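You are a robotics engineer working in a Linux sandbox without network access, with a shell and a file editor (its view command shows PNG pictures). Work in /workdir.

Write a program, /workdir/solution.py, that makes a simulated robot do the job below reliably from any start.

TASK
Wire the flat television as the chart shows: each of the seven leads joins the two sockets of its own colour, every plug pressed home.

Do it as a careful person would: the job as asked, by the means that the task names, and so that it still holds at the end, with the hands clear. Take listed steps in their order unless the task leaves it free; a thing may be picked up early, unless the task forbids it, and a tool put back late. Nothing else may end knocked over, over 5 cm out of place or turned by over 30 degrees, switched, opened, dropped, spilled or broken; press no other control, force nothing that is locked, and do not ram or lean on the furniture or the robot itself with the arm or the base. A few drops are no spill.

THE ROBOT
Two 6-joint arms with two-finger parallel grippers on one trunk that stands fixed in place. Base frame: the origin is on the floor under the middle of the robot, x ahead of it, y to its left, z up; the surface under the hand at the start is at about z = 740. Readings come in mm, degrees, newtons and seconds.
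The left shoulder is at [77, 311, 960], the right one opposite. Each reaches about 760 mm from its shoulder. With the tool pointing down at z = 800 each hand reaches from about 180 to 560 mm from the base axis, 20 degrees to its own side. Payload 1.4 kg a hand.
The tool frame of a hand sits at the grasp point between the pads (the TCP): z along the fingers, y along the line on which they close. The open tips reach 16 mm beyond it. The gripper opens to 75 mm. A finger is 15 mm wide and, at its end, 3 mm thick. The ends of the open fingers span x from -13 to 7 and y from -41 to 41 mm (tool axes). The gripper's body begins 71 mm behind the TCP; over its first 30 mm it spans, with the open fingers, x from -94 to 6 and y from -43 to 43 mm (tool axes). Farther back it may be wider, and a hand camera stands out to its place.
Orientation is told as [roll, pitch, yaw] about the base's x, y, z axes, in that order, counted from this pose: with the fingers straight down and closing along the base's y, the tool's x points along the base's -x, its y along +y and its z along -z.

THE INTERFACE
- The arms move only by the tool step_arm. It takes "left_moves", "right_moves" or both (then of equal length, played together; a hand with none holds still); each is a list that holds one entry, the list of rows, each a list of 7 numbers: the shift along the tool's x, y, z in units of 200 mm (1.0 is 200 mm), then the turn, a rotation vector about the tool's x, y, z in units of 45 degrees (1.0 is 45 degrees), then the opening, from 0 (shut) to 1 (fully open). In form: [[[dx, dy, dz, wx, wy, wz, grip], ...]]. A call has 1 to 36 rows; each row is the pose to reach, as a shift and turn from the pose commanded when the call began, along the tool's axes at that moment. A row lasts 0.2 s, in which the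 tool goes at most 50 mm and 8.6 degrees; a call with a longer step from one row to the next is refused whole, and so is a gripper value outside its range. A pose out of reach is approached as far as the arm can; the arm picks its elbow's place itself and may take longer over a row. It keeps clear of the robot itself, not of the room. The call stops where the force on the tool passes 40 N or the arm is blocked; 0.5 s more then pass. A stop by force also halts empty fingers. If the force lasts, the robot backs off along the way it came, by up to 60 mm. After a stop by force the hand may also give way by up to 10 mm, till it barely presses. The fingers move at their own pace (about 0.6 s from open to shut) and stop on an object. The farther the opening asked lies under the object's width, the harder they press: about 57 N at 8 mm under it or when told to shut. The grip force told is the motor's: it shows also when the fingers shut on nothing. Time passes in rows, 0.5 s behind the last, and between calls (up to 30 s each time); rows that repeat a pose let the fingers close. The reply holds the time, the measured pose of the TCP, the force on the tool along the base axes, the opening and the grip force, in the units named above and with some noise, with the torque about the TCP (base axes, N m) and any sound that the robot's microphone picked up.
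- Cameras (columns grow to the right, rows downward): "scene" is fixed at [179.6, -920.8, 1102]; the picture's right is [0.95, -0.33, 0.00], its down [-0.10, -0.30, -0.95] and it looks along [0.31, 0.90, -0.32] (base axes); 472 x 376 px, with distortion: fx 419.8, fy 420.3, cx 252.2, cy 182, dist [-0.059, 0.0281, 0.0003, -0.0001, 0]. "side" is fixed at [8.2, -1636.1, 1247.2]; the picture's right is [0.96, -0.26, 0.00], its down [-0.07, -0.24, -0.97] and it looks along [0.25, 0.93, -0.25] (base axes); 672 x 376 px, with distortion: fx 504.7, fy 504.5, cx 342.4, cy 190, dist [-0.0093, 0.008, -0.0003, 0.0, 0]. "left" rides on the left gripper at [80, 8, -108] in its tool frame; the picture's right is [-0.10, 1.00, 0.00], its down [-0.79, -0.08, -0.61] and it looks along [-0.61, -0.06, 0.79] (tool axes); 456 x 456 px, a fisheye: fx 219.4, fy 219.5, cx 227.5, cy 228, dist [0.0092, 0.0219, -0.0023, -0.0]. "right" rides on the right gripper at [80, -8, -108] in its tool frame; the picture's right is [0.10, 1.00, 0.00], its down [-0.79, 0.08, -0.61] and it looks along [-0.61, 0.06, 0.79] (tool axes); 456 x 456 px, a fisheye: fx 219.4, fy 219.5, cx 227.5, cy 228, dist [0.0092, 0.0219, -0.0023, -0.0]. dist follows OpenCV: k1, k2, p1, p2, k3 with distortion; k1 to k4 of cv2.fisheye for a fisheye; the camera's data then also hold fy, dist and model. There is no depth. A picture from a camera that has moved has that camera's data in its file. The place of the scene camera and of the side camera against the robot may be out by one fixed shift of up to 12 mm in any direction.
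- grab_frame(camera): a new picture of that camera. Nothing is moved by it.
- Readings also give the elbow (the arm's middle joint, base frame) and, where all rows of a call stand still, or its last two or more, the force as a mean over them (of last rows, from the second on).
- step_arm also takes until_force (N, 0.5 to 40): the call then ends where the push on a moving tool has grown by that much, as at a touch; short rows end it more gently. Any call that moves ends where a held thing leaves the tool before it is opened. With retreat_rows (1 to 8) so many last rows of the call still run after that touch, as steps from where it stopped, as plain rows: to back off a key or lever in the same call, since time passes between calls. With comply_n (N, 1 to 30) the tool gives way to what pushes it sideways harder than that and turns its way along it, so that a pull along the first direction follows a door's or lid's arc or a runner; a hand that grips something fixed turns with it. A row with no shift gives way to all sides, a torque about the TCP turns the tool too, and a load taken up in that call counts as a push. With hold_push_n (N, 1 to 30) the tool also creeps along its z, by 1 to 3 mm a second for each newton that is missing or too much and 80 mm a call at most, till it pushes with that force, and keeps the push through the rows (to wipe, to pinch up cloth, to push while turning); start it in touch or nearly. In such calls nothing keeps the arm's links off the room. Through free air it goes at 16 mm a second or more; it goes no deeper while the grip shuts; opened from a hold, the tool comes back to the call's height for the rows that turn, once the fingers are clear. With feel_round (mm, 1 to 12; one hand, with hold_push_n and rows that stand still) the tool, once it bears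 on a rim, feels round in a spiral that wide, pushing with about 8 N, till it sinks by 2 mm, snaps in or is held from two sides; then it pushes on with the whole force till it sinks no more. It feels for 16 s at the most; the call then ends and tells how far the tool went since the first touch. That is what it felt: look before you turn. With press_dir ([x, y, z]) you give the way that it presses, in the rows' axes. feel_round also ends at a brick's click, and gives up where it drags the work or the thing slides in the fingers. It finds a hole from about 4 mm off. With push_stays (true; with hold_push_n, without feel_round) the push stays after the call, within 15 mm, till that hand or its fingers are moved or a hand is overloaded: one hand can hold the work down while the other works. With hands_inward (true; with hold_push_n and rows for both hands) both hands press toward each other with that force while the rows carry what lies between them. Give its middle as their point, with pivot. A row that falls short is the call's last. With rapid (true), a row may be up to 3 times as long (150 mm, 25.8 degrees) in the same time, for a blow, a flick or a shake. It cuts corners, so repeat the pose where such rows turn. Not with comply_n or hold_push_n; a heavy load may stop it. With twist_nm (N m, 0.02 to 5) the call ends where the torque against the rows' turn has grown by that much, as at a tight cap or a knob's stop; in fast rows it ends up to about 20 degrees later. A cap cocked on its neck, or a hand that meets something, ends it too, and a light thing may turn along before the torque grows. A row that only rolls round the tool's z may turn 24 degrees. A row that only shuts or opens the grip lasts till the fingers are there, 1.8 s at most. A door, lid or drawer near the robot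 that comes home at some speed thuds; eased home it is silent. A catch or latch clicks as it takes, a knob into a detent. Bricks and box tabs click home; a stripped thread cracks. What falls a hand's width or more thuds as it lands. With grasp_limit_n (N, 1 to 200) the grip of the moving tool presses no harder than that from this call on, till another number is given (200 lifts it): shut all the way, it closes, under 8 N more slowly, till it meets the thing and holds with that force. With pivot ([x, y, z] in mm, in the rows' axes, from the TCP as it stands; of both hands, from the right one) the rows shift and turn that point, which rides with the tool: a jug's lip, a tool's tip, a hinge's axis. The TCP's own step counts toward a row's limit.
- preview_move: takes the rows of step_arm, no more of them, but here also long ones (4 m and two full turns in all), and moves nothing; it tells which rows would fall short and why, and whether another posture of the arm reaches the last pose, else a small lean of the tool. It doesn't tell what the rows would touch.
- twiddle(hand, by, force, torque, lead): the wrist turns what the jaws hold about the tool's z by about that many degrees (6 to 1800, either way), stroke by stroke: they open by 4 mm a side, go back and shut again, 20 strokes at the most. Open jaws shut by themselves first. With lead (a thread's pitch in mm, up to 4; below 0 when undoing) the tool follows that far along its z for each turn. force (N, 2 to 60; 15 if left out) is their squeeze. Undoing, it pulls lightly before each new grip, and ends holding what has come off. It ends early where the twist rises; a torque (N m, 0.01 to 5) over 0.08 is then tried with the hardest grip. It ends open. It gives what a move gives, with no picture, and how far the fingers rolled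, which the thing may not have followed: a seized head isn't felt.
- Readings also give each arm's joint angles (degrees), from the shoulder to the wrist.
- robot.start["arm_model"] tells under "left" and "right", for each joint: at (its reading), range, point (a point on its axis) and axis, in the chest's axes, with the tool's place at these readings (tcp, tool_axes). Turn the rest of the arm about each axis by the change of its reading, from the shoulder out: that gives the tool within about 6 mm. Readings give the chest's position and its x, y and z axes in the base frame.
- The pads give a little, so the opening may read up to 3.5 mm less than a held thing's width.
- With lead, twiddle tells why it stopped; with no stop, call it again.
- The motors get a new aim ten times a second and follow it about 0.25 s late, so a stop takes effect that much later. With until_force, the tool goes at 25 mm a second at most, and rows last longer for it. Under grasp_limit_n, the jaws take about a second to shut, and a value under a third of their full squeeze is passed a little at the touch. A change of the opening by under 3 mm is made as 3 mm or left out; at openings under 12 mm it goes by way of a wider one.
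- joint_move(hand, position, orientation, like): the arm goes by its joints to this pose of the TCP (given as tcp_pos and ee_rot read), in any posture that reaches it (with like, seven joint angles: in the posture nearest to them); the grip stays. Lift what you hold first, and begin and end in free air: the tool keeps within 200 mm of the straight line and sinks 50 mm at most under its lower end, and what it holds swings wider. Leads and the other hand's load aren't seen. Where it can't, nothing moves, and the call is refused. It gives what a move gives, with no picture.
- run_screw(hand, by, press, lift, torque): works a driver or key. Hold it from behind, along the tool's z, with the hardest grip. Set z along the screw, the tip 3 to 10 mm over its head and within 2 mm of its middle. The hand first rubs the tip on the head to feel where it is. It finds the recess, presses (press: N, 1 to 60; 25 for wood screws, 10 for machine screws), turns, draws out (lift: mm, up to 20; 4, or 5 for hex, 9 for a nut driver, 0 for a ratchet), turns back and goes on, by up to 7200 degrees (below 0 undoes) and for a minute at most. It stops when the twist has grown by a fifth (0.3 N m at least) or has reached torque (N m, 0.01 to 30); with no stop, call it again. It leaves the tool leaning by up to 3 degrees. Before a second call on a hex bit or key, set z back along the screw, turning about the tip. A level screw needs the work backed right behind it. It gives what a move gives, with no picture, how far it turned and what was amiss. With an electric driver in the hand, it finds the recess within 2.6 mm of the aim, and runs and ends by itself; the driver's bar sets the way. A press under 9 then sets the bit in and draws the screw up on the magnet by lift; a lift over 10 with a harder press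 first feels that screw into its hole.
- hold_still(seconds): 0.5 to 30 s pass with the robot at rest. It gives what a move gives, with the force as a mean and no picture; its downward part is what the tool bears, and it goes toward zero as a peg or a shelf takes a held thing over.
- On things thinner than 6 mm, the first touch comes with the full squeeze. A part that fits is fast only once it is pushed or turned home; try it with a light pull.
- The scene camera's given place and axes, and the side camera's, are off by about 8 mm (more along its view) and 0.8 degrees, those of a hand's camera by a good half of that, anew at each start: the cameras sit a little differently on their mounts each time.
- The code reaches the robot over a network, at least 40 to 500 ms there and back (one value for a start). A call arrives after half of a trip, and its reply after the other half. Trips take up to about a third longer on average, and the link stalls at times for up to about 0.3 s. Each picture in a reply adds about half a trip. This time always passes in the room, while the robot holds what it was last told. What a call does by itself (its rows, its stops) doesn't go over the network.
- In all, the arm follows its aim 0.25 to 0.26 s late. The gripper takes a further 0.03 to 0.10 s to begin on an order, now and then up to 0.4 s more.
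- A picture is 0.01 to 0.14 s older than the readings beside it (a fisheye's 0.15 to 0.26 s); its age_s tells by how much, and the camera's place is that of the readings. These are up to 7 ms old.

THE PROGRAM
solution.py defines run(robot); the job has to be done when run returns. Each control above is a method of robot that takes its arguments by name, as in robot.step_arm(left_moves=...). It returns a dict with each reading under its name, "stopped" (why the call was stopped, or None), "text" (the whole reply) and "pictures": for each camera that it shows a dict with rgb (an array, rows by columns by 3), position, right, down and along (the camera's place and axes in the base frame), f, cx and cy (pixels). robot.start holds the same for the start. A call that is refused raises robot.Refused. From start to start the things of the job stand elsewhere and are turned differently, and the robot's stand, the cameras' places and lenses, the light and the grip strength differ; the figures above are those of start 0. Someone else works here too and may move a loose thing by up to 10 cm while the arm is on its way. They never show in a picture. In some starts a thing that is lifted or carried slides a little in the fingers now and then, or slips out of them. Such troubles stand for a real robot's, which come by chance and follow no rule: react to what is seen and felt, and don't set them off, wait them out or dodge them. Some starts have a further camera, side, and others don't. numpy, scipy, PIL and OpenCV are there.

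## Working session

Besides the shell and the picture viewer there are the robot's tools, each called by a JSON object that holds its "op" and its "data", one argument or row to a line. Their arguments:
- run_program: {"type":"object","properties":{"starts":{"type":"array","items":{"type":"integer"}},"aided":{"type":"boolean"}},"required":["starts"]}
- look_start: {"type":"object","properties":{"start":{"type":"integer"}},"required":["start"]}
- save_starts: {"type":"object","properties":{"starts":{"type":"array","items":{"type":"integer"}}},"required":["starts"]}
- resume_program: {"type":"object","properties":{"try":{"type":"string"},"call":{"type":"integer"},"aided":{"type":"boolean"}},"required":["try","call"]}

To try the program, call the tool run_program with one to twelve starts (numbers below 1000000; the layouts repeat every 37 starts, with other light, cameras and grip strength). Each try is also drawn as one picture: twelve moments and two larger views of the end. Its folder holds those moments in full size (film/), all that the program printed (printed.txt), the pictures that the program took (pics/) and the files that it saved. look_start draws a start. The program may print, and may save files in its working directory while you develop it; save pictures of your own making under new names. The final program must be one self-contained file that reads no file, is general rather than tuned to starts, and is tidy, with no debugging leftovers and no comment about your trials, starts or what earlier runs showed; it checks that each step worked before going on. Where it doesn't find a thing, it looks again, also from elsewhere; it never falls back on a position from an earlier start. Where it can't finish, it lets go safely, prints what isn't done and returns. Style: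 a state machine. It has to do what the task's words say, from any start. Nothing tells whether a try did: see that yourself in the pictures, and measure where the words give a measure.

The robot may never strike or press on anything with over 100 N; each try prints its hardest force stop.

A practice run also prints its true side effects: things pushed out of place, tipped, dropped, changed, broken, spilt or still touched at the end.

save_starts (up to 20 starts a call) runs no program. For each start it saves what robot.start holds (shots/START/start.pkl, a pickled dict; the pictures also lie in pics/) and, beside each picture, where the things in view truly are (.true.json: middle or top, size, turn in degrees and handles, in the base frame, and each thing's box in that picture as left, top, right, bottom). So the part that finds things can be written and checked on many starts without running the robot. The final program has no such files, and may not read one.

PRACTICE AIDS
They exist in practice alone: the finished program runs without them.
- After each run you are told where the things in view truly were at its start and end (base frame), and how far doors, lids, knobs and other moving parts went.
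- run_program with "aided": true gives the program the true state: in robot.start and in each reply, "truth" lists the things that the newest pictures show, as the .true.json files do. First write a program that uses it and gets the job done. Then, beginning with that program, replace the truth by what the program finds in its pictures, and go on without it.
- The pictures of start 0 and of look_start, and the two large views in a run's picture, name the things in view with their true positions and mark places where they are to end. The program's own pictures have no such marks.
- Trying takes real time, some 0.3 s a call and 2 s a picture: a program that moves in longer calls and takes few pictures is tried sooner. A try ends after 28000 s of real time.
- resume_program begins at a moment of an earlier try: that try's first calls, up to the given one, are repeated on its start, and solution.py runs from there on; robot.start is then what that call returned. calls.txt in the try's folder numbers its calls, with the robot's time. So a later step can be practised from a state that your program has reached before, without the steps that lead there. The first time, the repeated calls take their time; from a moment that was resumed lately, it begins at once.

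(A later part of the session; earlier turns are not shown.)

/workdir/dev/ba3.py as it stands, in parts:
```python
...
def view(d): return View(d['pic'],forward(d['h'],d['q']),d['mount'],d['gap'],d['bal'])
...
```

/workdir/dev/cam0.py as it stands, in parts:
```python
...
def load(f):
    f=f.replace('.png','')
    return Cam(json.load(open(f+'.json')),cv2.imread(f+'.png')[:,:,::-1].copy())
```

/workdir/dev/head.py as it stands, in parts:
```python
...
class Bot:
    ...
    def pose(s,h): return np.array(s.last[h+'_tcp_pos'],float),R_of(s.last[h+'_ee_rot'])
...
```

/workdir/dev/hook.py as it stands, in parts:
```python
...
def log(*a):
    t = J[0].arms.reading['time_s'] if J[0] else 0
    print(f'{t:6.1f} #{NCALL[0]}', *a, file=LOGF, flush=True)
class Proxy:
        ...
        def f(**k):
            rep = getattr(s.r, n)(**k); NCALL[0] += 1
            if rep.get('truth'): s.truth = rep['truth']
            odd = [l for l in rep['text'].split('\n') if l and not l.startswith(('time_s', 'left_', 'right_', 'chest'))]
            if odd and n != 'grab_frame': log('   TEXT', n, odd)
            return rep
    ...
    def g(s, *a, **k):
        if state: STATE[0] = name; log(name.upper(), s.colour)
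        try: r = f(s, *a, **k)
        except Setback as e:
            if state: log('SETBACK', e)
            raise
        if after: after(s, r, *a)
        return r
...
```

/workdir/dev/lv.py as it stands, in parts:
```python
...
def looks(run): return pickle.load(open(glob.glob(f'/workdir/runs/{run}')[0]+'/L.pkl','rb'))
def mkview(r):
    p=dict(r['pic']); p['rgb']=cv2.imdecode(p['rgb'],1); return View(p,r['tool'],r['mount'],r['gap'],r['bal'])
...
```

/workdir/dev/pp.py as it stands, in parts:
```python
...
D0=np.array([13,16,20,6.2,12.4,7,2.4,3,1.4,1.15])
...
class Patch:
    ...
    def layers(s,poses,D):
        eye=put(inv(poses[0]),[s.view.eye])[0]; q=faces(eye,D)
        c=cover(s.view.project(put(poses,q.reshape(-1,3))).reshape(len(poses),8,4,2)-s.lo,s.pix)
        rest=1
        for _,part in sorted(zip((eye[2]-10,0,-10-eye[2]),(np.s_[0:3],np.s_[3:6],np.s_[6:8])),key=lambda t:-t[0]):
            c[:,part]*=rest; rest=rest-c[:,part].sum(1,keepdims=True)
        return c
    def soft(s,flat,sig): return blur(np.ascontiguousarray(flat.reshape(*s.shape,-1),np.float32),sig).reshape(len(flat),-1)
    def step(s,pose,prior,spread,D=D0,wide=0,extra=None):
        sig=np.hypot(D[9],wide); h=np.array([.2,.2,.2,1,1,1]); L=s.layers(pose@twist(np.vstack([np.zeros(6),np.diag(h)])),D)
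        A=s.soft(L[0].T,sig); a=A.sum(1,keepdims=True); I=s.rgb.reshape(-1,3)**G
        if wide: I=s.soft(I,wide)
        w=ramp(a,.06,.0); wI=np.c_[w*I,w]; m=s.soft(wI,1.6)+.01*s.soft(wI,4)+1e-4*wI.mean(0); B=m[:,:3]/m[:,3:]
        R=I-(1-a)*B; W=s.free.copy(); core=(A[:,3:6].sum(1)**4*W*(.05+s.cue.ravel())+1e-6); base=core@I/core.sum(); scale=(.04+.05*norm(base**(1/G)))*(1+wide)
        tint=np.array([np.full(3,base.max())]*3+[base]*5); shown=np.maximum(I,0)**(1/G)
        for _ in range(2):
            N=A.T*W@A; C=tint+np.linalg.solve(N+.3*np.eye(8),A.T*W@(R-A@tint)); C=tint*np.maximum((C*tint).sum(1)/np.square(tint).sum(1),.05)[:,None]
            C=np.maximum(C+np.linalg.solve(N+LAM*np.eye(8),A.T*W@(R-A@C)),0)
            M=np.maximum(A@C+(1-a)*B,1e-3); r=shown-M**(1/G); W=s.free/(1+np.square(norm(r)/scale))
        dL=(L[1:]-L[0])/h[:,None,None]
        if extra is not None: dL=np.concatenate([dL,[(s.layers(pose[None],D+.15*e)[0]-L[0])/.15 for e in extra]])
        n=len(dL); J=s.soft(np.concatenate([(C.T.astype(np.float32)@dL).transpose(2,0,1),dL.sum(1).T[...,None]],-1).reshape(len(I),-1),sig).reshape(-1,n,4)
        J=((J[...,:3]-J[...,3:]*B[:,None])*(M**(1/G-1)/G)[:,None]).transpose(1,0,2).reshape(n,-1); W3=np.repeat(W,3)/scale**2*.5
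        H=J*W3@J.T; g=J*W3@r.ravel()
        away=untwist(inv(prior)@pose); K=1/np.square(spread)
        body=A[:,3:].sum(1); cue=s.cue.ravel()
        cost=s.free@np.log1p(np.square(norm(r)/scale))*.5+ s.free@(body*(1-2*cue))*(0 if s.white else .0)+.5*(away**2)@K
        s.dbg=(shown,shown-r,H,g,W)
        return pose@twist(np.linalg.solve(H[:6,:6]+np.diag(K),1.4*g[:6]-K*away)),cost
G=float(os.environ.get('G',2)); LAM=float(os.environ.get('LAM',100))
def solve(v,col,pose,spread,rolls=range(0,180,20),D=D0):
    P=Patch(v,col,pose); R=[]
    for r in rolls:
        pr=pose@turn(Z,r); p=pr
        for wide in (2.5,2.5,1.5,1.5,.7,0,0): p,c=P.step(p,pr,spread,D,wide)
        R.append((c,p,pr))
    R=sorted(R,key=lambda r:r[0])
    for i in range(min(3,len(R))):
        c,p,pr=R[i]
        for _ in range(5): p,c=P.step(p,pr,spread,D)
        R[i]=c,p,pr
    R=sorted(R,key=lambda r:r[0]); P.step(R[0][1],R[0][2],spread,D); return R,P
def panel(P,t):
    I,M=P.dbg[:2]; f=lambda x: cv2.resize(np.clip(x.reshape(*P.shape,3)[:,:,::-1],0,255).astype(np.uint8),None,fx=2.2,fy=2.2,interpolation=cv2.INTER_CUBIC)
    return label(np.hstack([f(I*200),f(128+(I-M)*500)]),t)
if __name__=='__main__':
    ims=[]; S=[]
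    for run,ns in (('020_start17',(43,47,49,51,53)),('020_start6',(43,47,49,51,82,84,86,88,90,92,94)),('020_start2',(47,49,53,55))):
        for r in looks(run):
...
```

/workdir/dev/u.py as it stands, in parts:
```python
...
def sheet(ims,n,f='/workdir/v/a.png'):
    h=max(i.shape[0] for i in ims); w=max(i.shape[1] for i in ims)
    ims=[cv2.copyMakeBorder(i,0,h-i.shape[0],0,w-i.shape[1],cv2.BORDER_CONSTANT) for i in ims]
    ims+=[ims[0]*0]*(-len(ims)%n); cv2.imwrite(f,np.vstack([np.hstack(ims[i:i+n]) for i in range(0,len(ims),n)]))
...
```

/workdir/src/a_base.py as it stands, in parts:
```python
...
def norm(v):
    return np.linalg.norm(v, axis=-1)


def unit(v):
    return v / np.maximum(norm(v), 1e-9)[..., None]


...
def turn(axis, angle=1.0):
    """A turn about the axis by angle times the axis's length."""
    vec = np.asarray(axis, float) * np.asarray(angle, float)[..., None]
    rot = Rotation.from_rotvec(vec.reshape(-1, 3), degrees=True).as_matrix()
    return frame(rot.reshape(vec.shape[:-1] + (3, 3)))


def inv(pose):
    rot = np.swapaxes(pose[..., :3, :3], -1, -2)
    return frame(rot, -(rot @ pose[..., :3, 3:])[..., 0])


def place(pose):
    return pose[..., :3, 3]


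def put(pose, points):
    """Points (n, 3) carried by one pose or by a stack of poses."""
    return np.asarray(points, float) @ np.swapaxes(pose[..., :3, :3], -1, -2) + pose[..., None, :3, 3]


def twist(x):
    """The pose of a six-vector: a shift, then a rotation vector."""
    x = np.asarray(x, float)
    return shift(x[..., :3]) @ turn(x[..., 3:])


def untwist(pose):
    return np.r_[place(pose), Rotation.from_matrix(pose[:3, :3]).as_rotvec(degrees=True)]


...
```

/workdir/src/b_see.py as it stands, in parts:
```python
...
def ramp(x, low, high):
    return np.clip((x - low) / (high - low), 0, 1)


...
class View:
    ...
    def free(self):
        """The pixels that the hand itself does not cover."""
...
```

View /workdir/v/a.png

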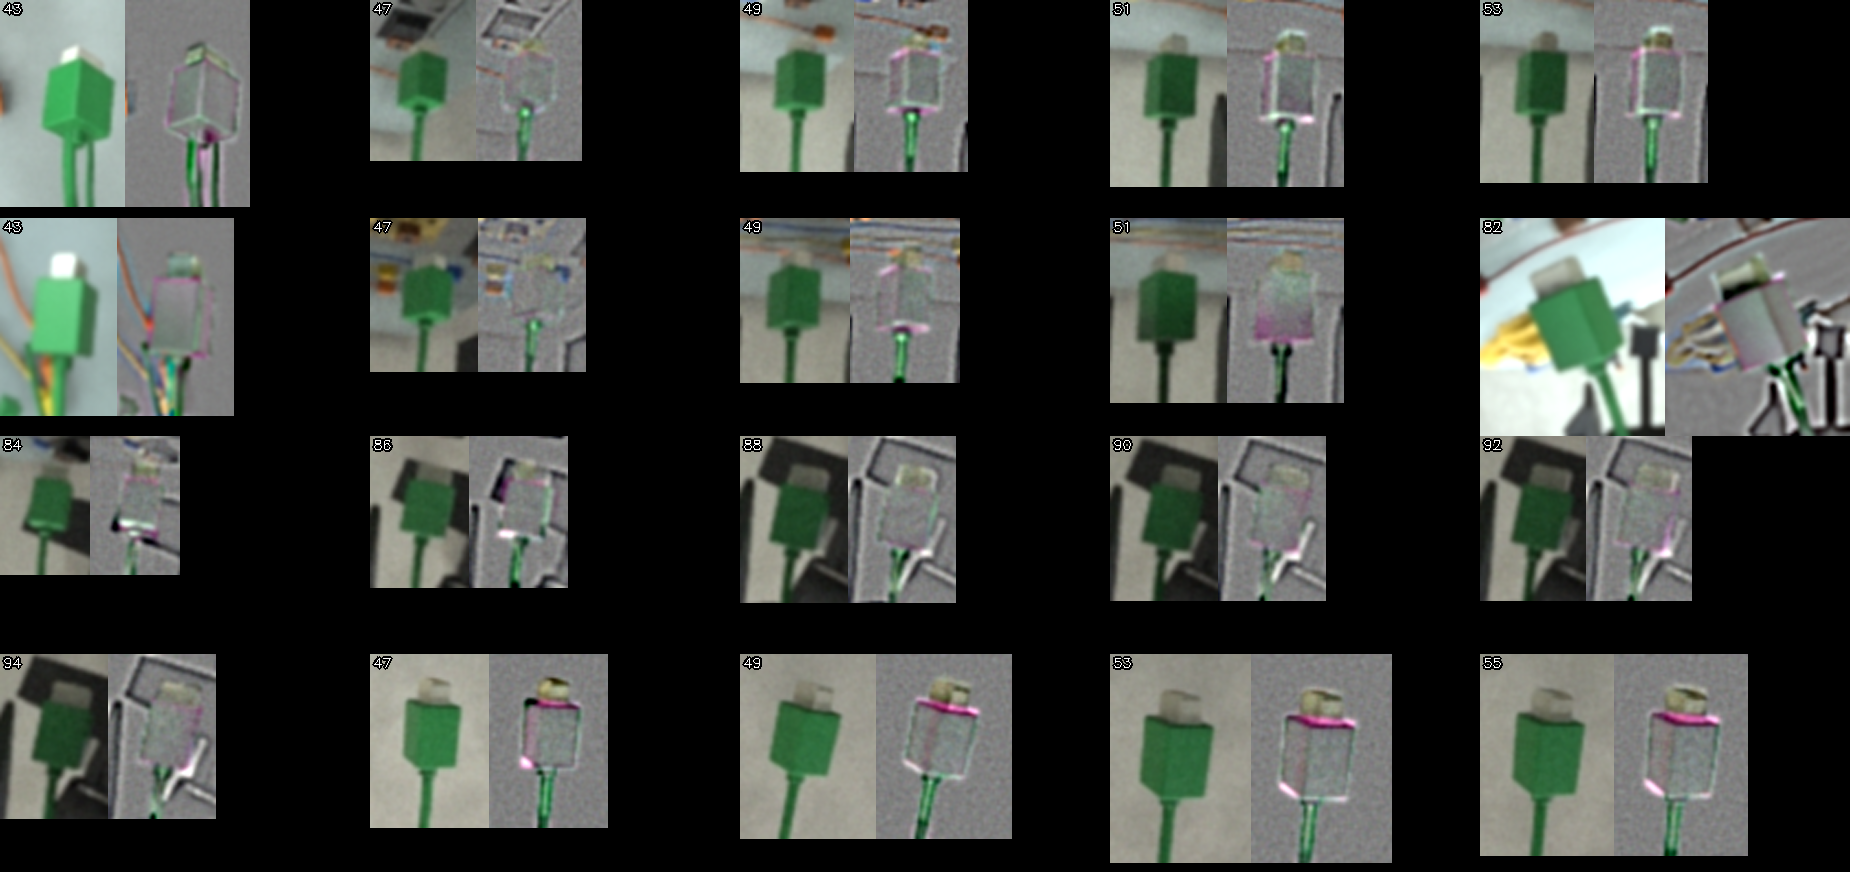

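```bash
cd /workdir; cat > dev/t.py <<'E'
import pp; from pp import *
r=[r for r in looks('020_start17') if r['n']==51][0]; v=mkview(r); f=r['fits'][0]; sp=np.array([12,12,8,8,8,15.])
for G in (1,1.5,2):
  pp.G=G; P=Patch(v,'green',f[4]); pr=f[4]@turn(Z,20); p=pr
  for w in (2.5,)*6+(1.5,)*4+(0,)*10:
    q,c=P.step(p,pr,sp,D0,w); print(G,w,round(c),untwist(inv(f[4])@p),place(inv(v.tool)@p)) if G==1 or w==0 and q is not None and 0 else 0; p=q
  print(G,c,place(inv(v.tool)@p))
  p=pr.copy(); p[:3,3]=put(v.tool,[(-7.57,4.27,38.7)])[0]
  for _ in range(12): p,c=P.step(p,pr,sp,D0,0)
  print(' from edge',c,place(inv(v.tool)@p),untwist(inv(f[4])@p))
E
python dev/t.py
```

```text
1 2.5 293 [ 0.  0.  0.  0.  0. 20.] [ 4.44  2.45 14.96]
1 2.5 89 [ 0.27  3.02  0.8  -0.8  -1.5  -0.09] [ 3.16  2.57 17.82]
1 2.5 76 [ 0.64  3.34  1.22 -0.16 -0.02 -1.68] [ 3.27  2.92 18.35]
1 2.5 67 [ 0.83  4.84  1.62  0.12 -0.09 -1.28] [ 2.63  3.04 19.77]
1 2.5 50 [ 1.01  6.84  2.11  0.59 -0.2   0.17] [ 1.75  3.12 21.64]
1 2.5 40 [ 1.19  9.15  2.62  0.87 -0.49  1.99] [ 0.69  3.19 23.76]
1 1.5 106 [ 1.38 11.3   3.12  1.36 -0.68  3.61] [-0.28  3.27 25.75]
1 1.5 78 [ 1.67 13.89  3.59  1.57 -1.08  7.24] [-1.55  3.43 28.07]
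1 1.5 70 [ 1.8  15.29  3.8   1.26 -1.01  8.  ] [-2.28  3.5  29.29]
1 1.5 66 [ 1.91 16.2   3.91  0.7  -0.9   8.4 ] [-2.76  3.57 30.07]
1 0 555 [ 2.   16.85  3.96 -0.16 -0.7   8.62] [-3.13  3.62 30.61]
1 0 546 [ 2.07 17.2   4.04  0.2  -0.69  8.73] [-3.29  3.68 30.94]
1 0 539 [ 2.13 17.63  4.13  0.22 -0.66  8.92] [-3.5   3.71 31.33]
1 0 532 [ 2.19 18.07  4.2   0.14 -0.63  9.14] [-3.72  3.75 31.72]
1 0 526 [ 2.24 18.48  4.28  0.03 -0.6   9.34] [-3.92  3.78 32.08]
1 0 522 [ 2.28 18.86  4.34 -0.07 -0.56  9.53] [-4.11  3.81 32.42]
1 0 518 [ 2.33 19.21  4.4  -0.18 -0.52  9.71] [-4.29  3.83 32.74]
1 0 514 [ 2.37 19.58  4.47 -0.29 -0.49  9.9 ] [-4.47  3.86 33.07]
1 0 509 [ 2.42 19.96  4.54 -0.41 -0.46 10.09] [-4.65  3.88 33.4 ]
1 0 504 [ 2.46 20.32  4.61 -0.58 -0.41 10.28] [-4.83  3.91 33.73]
1 504.2735924023412 [-5.    3.93 34.03]
 from edge 484.02716717860176 [-6.06  4.09 35.81] [ 2.76 22.71  4.96 -1.71 -0.06 11.49]
1.5 534.813357847334 [-4.12  3.85 32.64]
 from edge 510.35491670676197 [-5.43  4.03 34.8 ] [ 2.64 21.53  4.82 -1.91  0.17 12.13]
2 740.793977300026 [ 0.39  3.25 25.  ]
 from edge 567.820843797313 [-3.79  3.82 32.16] [ 2.28 18.46  4.43 -1.27  0.38 11.79]
```

```bash
cd /workdir; python - <<'E'
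s=open('dev/pp.py').read()
a=s.index("    def step("); b=s.index("def panel")
s=s[:a]+'''    def step(s,pose,prior,spread,D=D0,wide=0,extra=None):
        sig=np.hypot(D[9],wide); h=np.array([.2,.2,.2,1,1,1]); L=s.layers(pose@twist(np.vstack([np.zeros(6),np.diag(h)])),D)
        A=s.soft(L[0].T,sig); a=A.sum(1,keepdims=True); I=s.rgb.reshape(-1,3)
        if wide: I=s.soft(I,wide)
        w=ramp(a,.04,.0); wI=np.c_[w*I,w]; m=s.soft(wI,BG+wide)+.01*s.soft(wI,6)+1e-4*wI.mean(0); B=m[:,:3]/m[:,3:]
        R=I-(1-a)*B; W=s.free.copy(); core=(A[:,3:6].sum(1)**4*W*(.05+s.cue.ravel())+1e-6); base=core@I/core.sum(); scale=(.06+.08*norm(base))*(1+wide/2)
        tint=np.array([np.full(3,base.max())]*3+[base]*5)
        for _ in range(2):
            N=A.T*W@A; C=tint+np.linalg.solve(N+RID*np.eye(8),A.T*W@(R-A@tint)); C=tint*np.maximum((C*tint).sum(1)/np.square(tint).sum(1),.05)[:,None]
            C=np.maximum(C+np.linalg.solve(N+LAM*np.eye(8),A.T*W@(R-A@C)),0)
            r=R-A@C; W=s.free/(1+np.square(norm(r)/scale))
        dL=(L[1:]-L[0])/h[:,None,None]
        if extra is not None: dL=np.concatenate([dL,[(s.layers(pose[None],D+.15*e)[0]-L[0])/.15 for e in extra]])
        n=len(dL); J=s.soft(np.concatenate([(C.T.astype(np.float32)@dL).transpose(2,0,1),dL.sum(1).T[...,None]],-1).reshape(len(I),-1),sig).reshape(-1,n,4)
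        J=(J[...,:3]-J[...,3:]*B[:,None]).reshape(len(I),-1); J=J-A@np.linalg.solve(N+LAM/3*np.eye(8),A.T*W@J)
        J=J.reshape(-1,n,3).transpose(1,0,2).reshape(n,-1); W3=np.repeat(W,3)/scale**2
        H=J*W3@J.T; g=J*W3@r.ravel()
        away=untwist(inv(prior)@pose); K=1/np.square(spread)
        body=A[:,3:].sum(1); cue=s.cue.ravel()
        cost=s.free@np.log1p(np.square(norm(r)/scale))+ s.free@(body*(1-2*cue))*(0 if s.white else .0)+.5*(away**2)@K
        s.dbg=(I,I-r,H,g,W)
        return pose@twist(np.linalg.solve(H[:6,:6]+np.diag(K),OV*g[:6]-K*away)),cost
E=lambda k,d: float(os.environ.get(k,d))
LAM=E('LAM',30); BG=E('BG',2); RID=E('RID',2); OV=E('OV',1.5)
def solve(v,col,pose,spread,rolls=range(0,180,20),D=D0):
    P=Patch(v,col,pose); R=[]
    for r in rolls:
        pr=pose@turn(Z,r); p=pr
        for wide in (2,2,2,1,1,1,0,0): p,c=P.step(p,pr,spread,D,wide)
        R.append((c,p,pr))
    R=sorted(R,key=lambda r:r[0])
    for i in range(min(3,len(R))):
        c,p,pr=R[i]
        for _ in range(5): p,c=P.step(p,pr,spread,D)
        R[i]=c,p,pr
    R=sorted(R,key=lambda r:r[0]); P.step(R[0][1],R[0][2],spread,D); return R,P
'''+s[b:]
open('dev/pp.py','w').write(s)
E
python dev/pp.py
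```

```text
020_start17 43 [(659, 142), (937, 33), (937, 33), (997, 38), (1010, 29)] [54.31  3.33 44.39] 0.77
020_start17 47 [(588, 23), (588, 23), (589, 23), (753, 101), (753, 101)] [16.06 -3.57 87.59] 0.38
020_start17 49 [(609, 13), (609, 13), (611, 13), (864, 89), (870, 91)] [-4.3   2.23 57.64] 0.43
020_start17 51 [(633, 11), (643, -169), (650, 11), (999, 160), (1008, 85)] [-5.72  4.01 35.16] 0.45
020_start17 53 [(593, -157), (602, 22), (959, -6), (1010, 98), (1015, 98)] [-8.74  2.19 36.19] 0.47
020_start6 43 [(553, 165), (554, 165), (555, -15), (967, 66), (978, 66)] [45.58  4.28 26.19] 0.46
020_start6 47 [(722, -160), (723, 19), (724, 18), (783, 46), (808, 50)] [ 7.37  7.57 84.2 ] 0.38
020_start6 49 [(547, 17), (548, 17), (734, 93), (794, 157), (802, 89)] [-3.84  0.62 45.33] 0.42
020_start6 51 [(844, 17), (851, 17), (854, 17), (917, -165), (1246, 158)] [-1.71  0.16 22.29] 0.43
020_start6 82 [(3620, 91), (3620, 91), (3621, 91), (3697, -12), (3698, 169)] [46.72 -8.62 18.14] 0.84
020_start6 84 [(666, 10), (668, 10), (676, 172), (677, -7), (698, 91)] [-0.62  5.68 61.31] 0.31
020_start6 86 [(1155, 112), (1182, 114), (1237, 19), (1292, 121), (1293, 122)] [-14.79  -0.82  50.23] 0.35
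020_start6 88 [(1413, 84), (1431, 8), (1457, 83), (1508, -14), (1547, -14)] [-13.31  -0.91  24.58] 0.41
020_start6 90 [(1329, 87), (1329, 87), (1401, 20), (1510, 89), (1525, 96)] [-12.57   0.55  27.17] 0.39
020_start6 92 [(1314, -14), (1332, -13), (1351, 13), (1430, 165), (1538, 21)] [-15.53  -1.23  28.48] 0.37
020_start6 94 [(1400, 87), (1418, 87), (1452, -15), (1494, -14), (1495, -14)] [-11.49  -0.2   24.56] 0.37
020_start2 47 [(517, -150), (523, 28), (524, 28), (525, 28), (579, 0)] [ 57.98 -12.27  57.26] 0.39
020_start2 49 [(552, 20), (557, 19), (597, 151), (598, 151), (600, 151)] [61.36 -1.97 51.77] 0.44
020_start2 53 [(606, 22), (626, 21), (676, 19), (754, 158), (755, 158)] [56.37 -4.25 33.43] 0.53
020_start2 55 [(557, 22), (645, 18), (651, 18), (748, 162), (748, 162)] [54.74 -6.08 35.2 ] 0.5
```

View /workdir/v/a.png

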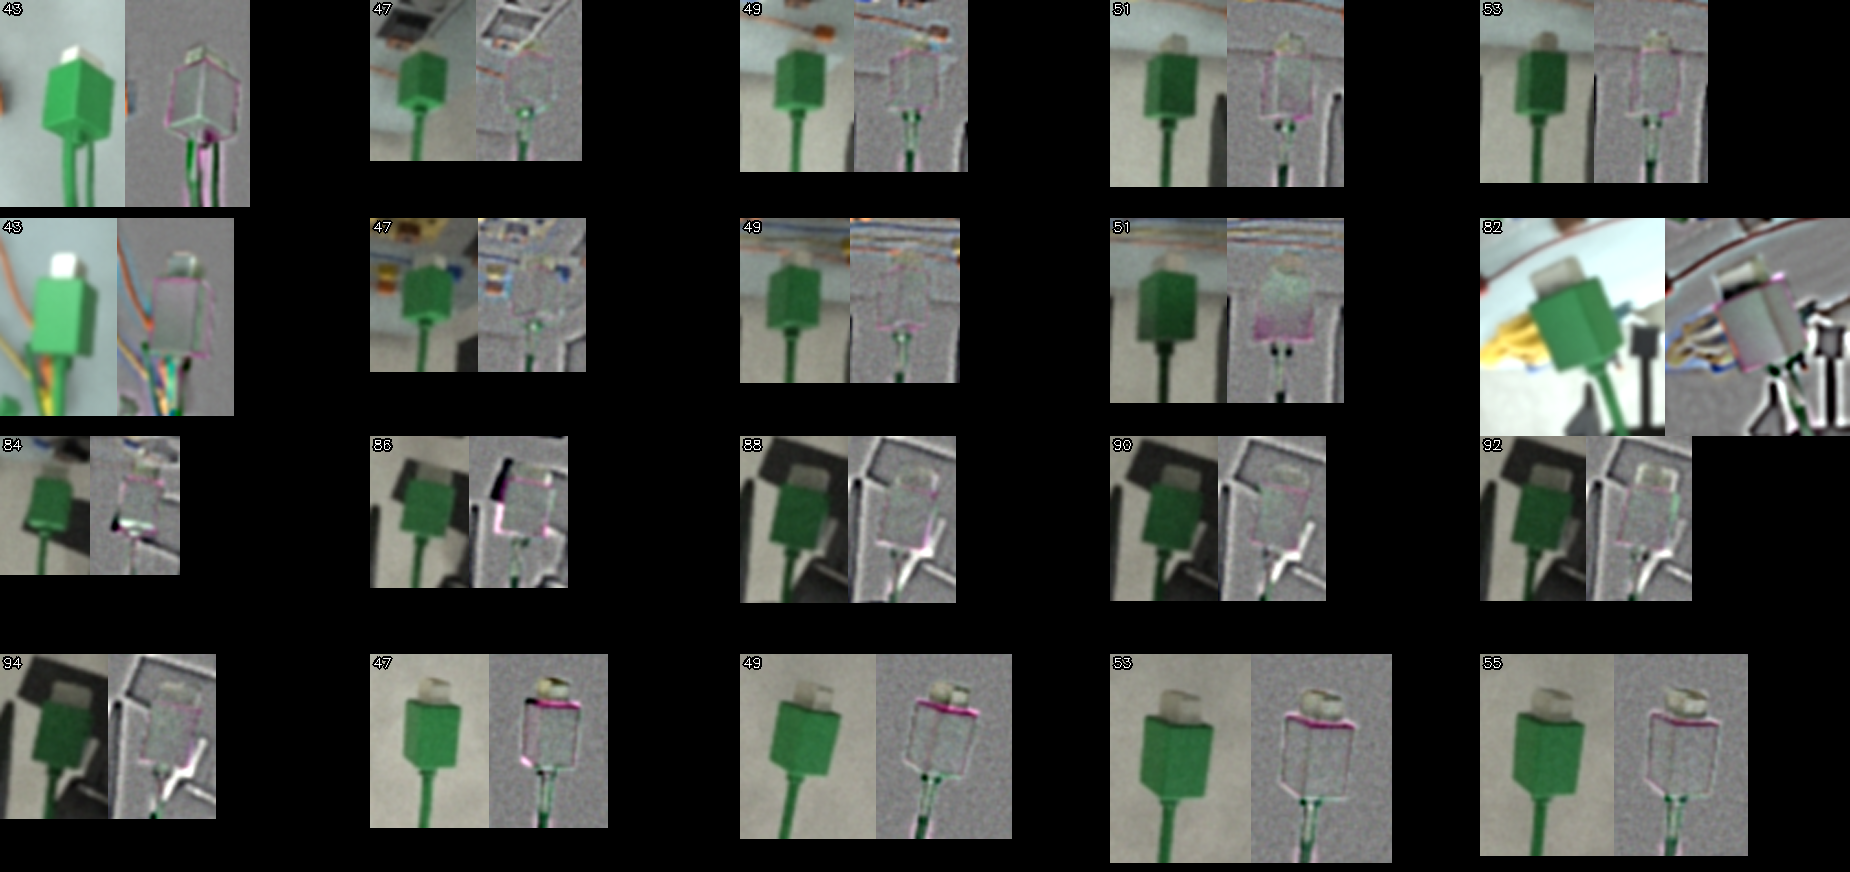

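```bash
cd /workdir; python - <<'E'
s=open('dev/pp.py').read()
a=s.index("    def step("); b=s.index("def solve")
s=s[:a]+'''    def step(s,pose,prior,spread,D=D0,wide=0,extra=None):
        sig=np.hypot(D[9],wide); h=np.array([.2,.2,.2,1,1,1]); L=s.layers(pose@twist(np.vstack([np.zeros(6),np.diag(h)])),D)
        A=s.soft(L[0].T,sig); a=A.sum(1,keepdims=True); I=s.rgb.reshape(-1,3)@OPP.T
        if wide: I=s.soft(I,wide)
        w=ramp(a,.04,.0); wI=np.c_[w*I,w*I*I,w]; m=s.soft(wI,BG+wide)+.01*s.soft(wI,6)+1e-4*wI.mean(0); m=m/m[:,6:]; B=m[:,:3]
        R=I-(1-a)*B; core=(A[:,3:6].sum(1)**4*s.free*(.05+s.cue.ravel())+1e-6); base=core@I/core.sum()
        var=np.square((.03+.05*norm(base))*np.array([1,.6,.6])*(1+wide/2))+VB*np.square(1-a)*np.maximum(m[:,3:6]-B*B,0)
        W=s.free[:,None]/var; tint=np.array([base[0]*X]*3+[base]*5); C=tint
        for _ in range(3):
            AW=A.T*W.T[:,None]; N=AW@A; b=np.einsum('cfp,pc->cf',AW,R); ridge=W.max(0)*[RID,LAM,LAM]
            mean=np.c_[tint[:,0],tint[:,1:]*np.maximum(C[:,:1]/tint[:,:1],.1)].T; N=N+ridge[:,None,None]*np.eye(8)
            C=np.linalg.solve(N,(b+ridge[:,None]*mean)[...,None])[...,0].T
            r=R-A@C; e=(r*r/var).sum(1); W=(s.free/(1+e/4))[:,None]/var
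        dL=(L[1:]-L[0])/h[:,None,None]
        if extra is not None: dL=np.concatenate([dL,[(s.layers(pose[None],D+.15*e)[0]-L[0])/.15 for e in extra]])
        n=len(dL); J=s.soft(np.concatenate([(C.T.astype(np.float32)@dL).transpose(2,0,1),dL.sum(1).T[...,None]],-1).reshape(len(I),-1),sig).reshape(-1,n,4)
        J=(J[...,:3]-J[...,3:]*B[:,None]).transpose(2,0,1); J=J-A@np.linalg.solve(N,AW@J)
        JW=(J*W.T[...,None]).transpose(0,2,1); H=(JW@J).sum(0)*.5; g=np.einsum('ckp,pc->k',JW,r)*.5
        away=untwist(inv(prior)@pose); K=1/np.square(spread)
        cost=s.free@(4*np.log1p(e/4)+LV*np.log(var/var.min(0)).sum(1))*.25+.5*(away**2)@K+.25*(ridge*np.square(C-mean.T)).sum()
        s.dbg=(I@OPP,I@OPP-(r/np.sqrt(var))@OPP*.04,H,g,W)
        return pose@twist(np.linalg.solve(H[:6,:6]+np.diag(K),OV*g[:6]-K*away)),cost
E=lambda k,d: float(os.environ.get(k,d))
OPP=unit(np.array([(1,1,1),(1,-1,0),(1,1,-2.)]))
LAM=E('LAM',10); BG=E('BG',2); RID=E('RID',.5); OV=E('OV',1.5); VB=E('VB',3); LV=E('LV',.5)
'''+s[b:]
open('dev/pp.py','w').write(s)
E
python dev/pp.py
```

```text
020_start17 43 [(870, 142), (1091, 34), (1093, 34), (1098, 33), (1133, 37)] [54.25  3.33 44.8 ] 0.84
020_start17 47 [(885, 24), (886, 24), (886, 24), (1001, 102), (1002, 102)] [15.06 -3.46 90.24] 0.47
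020_start17 49 [(1119, 14), (1119, 14), (1120, 14), (1299, 97), (1300, 93)] [-5.46  2.38 59.9 ] 0.53
020_start17 51 [(1024, 12), (1025, 12), (1029, -168), (1213, 11), (1297, 109)] [-6.46  4.11 36.31] 0.54
020_start17 53 [(909, 23), (910, 23), (910, 23), (926, -157), (1266, 96)] [-9.32  2.25 37.06] 0.53
020_start6 43 [(1080, 165), (1081, 165), (1084, -15), (1425, 66), (1426, 66)] [45.61  4.23 25.84] 0.59
020_start6 47 [(1232, 24), (1233, 24), (1233, 24), (1235, 24), (1270, -163)] [ 6.98  7.64 85.13] 0.45
020_start6 49 [(1004, 18), (1005, 18), (1013, 19), (1176, 86), (1180, 156)] [-4.68  0.76 46.95] 0.47
020_start6 51 [(1342, 18), (1342, 18), (1344, 18), (1425, -166), (1692, 96)] [-2.13  0.23 23.06] 0.54
020_start6 82 [(3410, 90), (3417, 88), (3419, 88), (3435, 89), (3457, 149)] [46.35 -8.64 18.79] 1.13
020_start6 84 [(725, 10), (727, 10), (732, -8), (737, 172), (739, 92)] [-1.65  5.79 63.16] 0.38
020_start6 86 [(818, 102), (854, 102), (1159, 18), (1203, 19), (1213, 21)] [-16.41   0.22  52.61] 0.42
020_start6 88 [(1156, 84), (1165, -17), (1166, 84), (1168, -17), (1170, 82)] [-14.26  -0.79  25.97] 0.48
020_start6 90 [(1073, 87), (1082, 88), (1113, 161), (1113, -19), (1113, 96)] [-11.61   0.38  25.77] 0.5
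020_start6 92 [(1090, 86), (1095, -16), (1105, -17), (1109, -18), (1109, 93)] [-11.23  -1.14  22.33] 0.47
020_start6 94 [(1115, 86), (1119, 89), (1129, 88), (1147, -16), (1154, -16)] [-12.34  -0.04  25.75] 0.49
020_start2 47 [(605, 32), (605, 32), (606, 32), (671, -150), (752, 0)] [ 57.97 -12.43  60.69] 0.54
020_start2 49 [(648, 24), (650, 24), (650, 24), (749, 149), (760, 147)] [60.47 -1.87 57.05] 0.63
020_start2 53 [(732, 24), (733, 24), (734, 24), (965, 158), (966, 158)] [55.75 -4.22 36.08] 0.75
020_start2 55 [(687, 24), (688, 24), (789, 21), (877, 101), (897, 160)] [54.32 -6.08 37.01] 0.7
```

View /workdir/v/a.png

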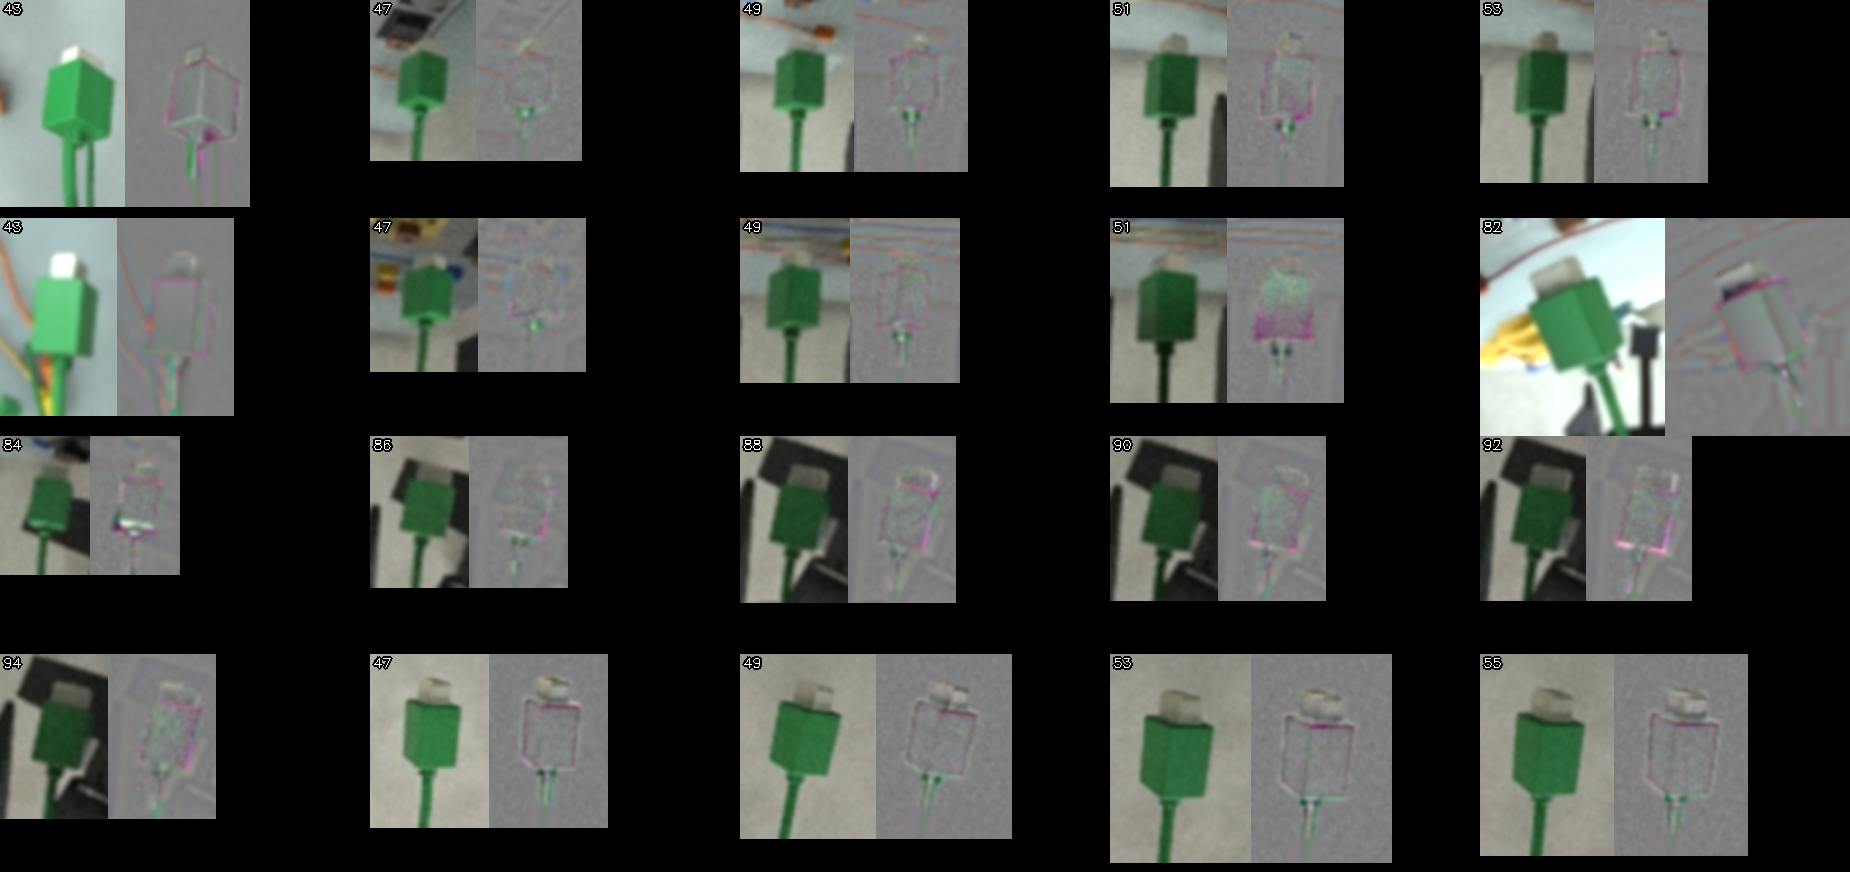

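```bash
cd /workdir; cat > dev/t.py <<'E'
from pp import *
S=pickle.load(open('dev/S.pkl','rb')); LL={}; items=[]
for run,n,p in S:
    if run=='020_start6' and n>49: continue
    LL.setdefault(run,looks(run)); v=mkview([r for r in LL[run] if r['n']==n][0]); items.append([Patch(v,'green',p),p,1.15,run,n])
sp=np.array([12,12,8,8,8,15.]); D=D0.copy(); idx=[0,2,3,4,5,6,7,8]; ex=np.eye(10)[idx]
for it in range(14):
    HH=np.eye(len(idx))*2; gg=0
    for x in items:
        d=D.copy()
        if it in (0,4,8):
            cs=[]
            for b in (.8,.9,1,1.1,1.2,1.3,1.45): d[9]=b; cs.append((x[0].step(x[1],x[1],sp,d)[1],b))
            x[2]=min(cs)[1]
        d[9]=x[2]
        x[1],c=x[0].step(x[1],x[1],sp,d); x[1],c=x[0].step(x[1],x[1],sp,d); x[0].step(x[1],x[1],sp,d,0,ex); H,g=x[0].dbg[2:4]
        K=np.linalg.solve(H[:6,:6]+np.diag(1/sp**2),H[:6,6:]); HH=HH+H[6:,6:]-H[6:,:6]@K; gg=gg+g[6:]-K.T@g[:6]
    D[idx]+=np.linalg.solve(HH,gg)
    if it%3==1: print(D)
for x in items: print(x[3:],x[2],place(inv(x[0].view.tool)@x[1]))
sheet([panel(x[0],x[4]) for x in items],4)
E
python dev/t.py
```

```text
[12.77 16.   19.95  6.13 12.18  7.18  2.87  3.95  1.65  1.15]
[12.72 16.   19.88  6.15 12.14  7.18  2.86  4.35  1.64  1.15]
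[12.74 16.   19.89  6.14 12.16  7.2   2.86  4.42  1.64  1.15]
[12.75 16.   19.9   6.13 12.18  7.21  2.86  4.44  1.64  1.15]
[12.77 16.   19.92  6.14 12.18  7.22  2.87  4.45  1.64  1.15]
['020_start17', 43] 1.1 [54.33  3.33 43.95]
['020_start17', 47] 1.1 [15.5  -3.49 89.05]
['020_start17', 49] 1.1 [-5.07  2.34 59.25]
['020_start17', 51] 1 [-6.24  4.07 36.05]
['020_start17', 53] 1 [-10.17   2.34  38.57]
['020_start6', 43] 1.2 [45.63  4.32 25.55]
['020_start6', 47] 1 [ 5.72  8.03 88.9 ]
['020_start6', 49] 1.1 [-5.04  0.82 47.81]
['020_start2', 47] 1 [ 58.01 -12.42  60.31]
['020_start2', 49] 1 [60.48 -1.88 56.81]
['020_start2', 53] 1 [55.75 -4.22 35.93]
['020_start2', 55] 1 [54.26 -6.07 37.26]
```

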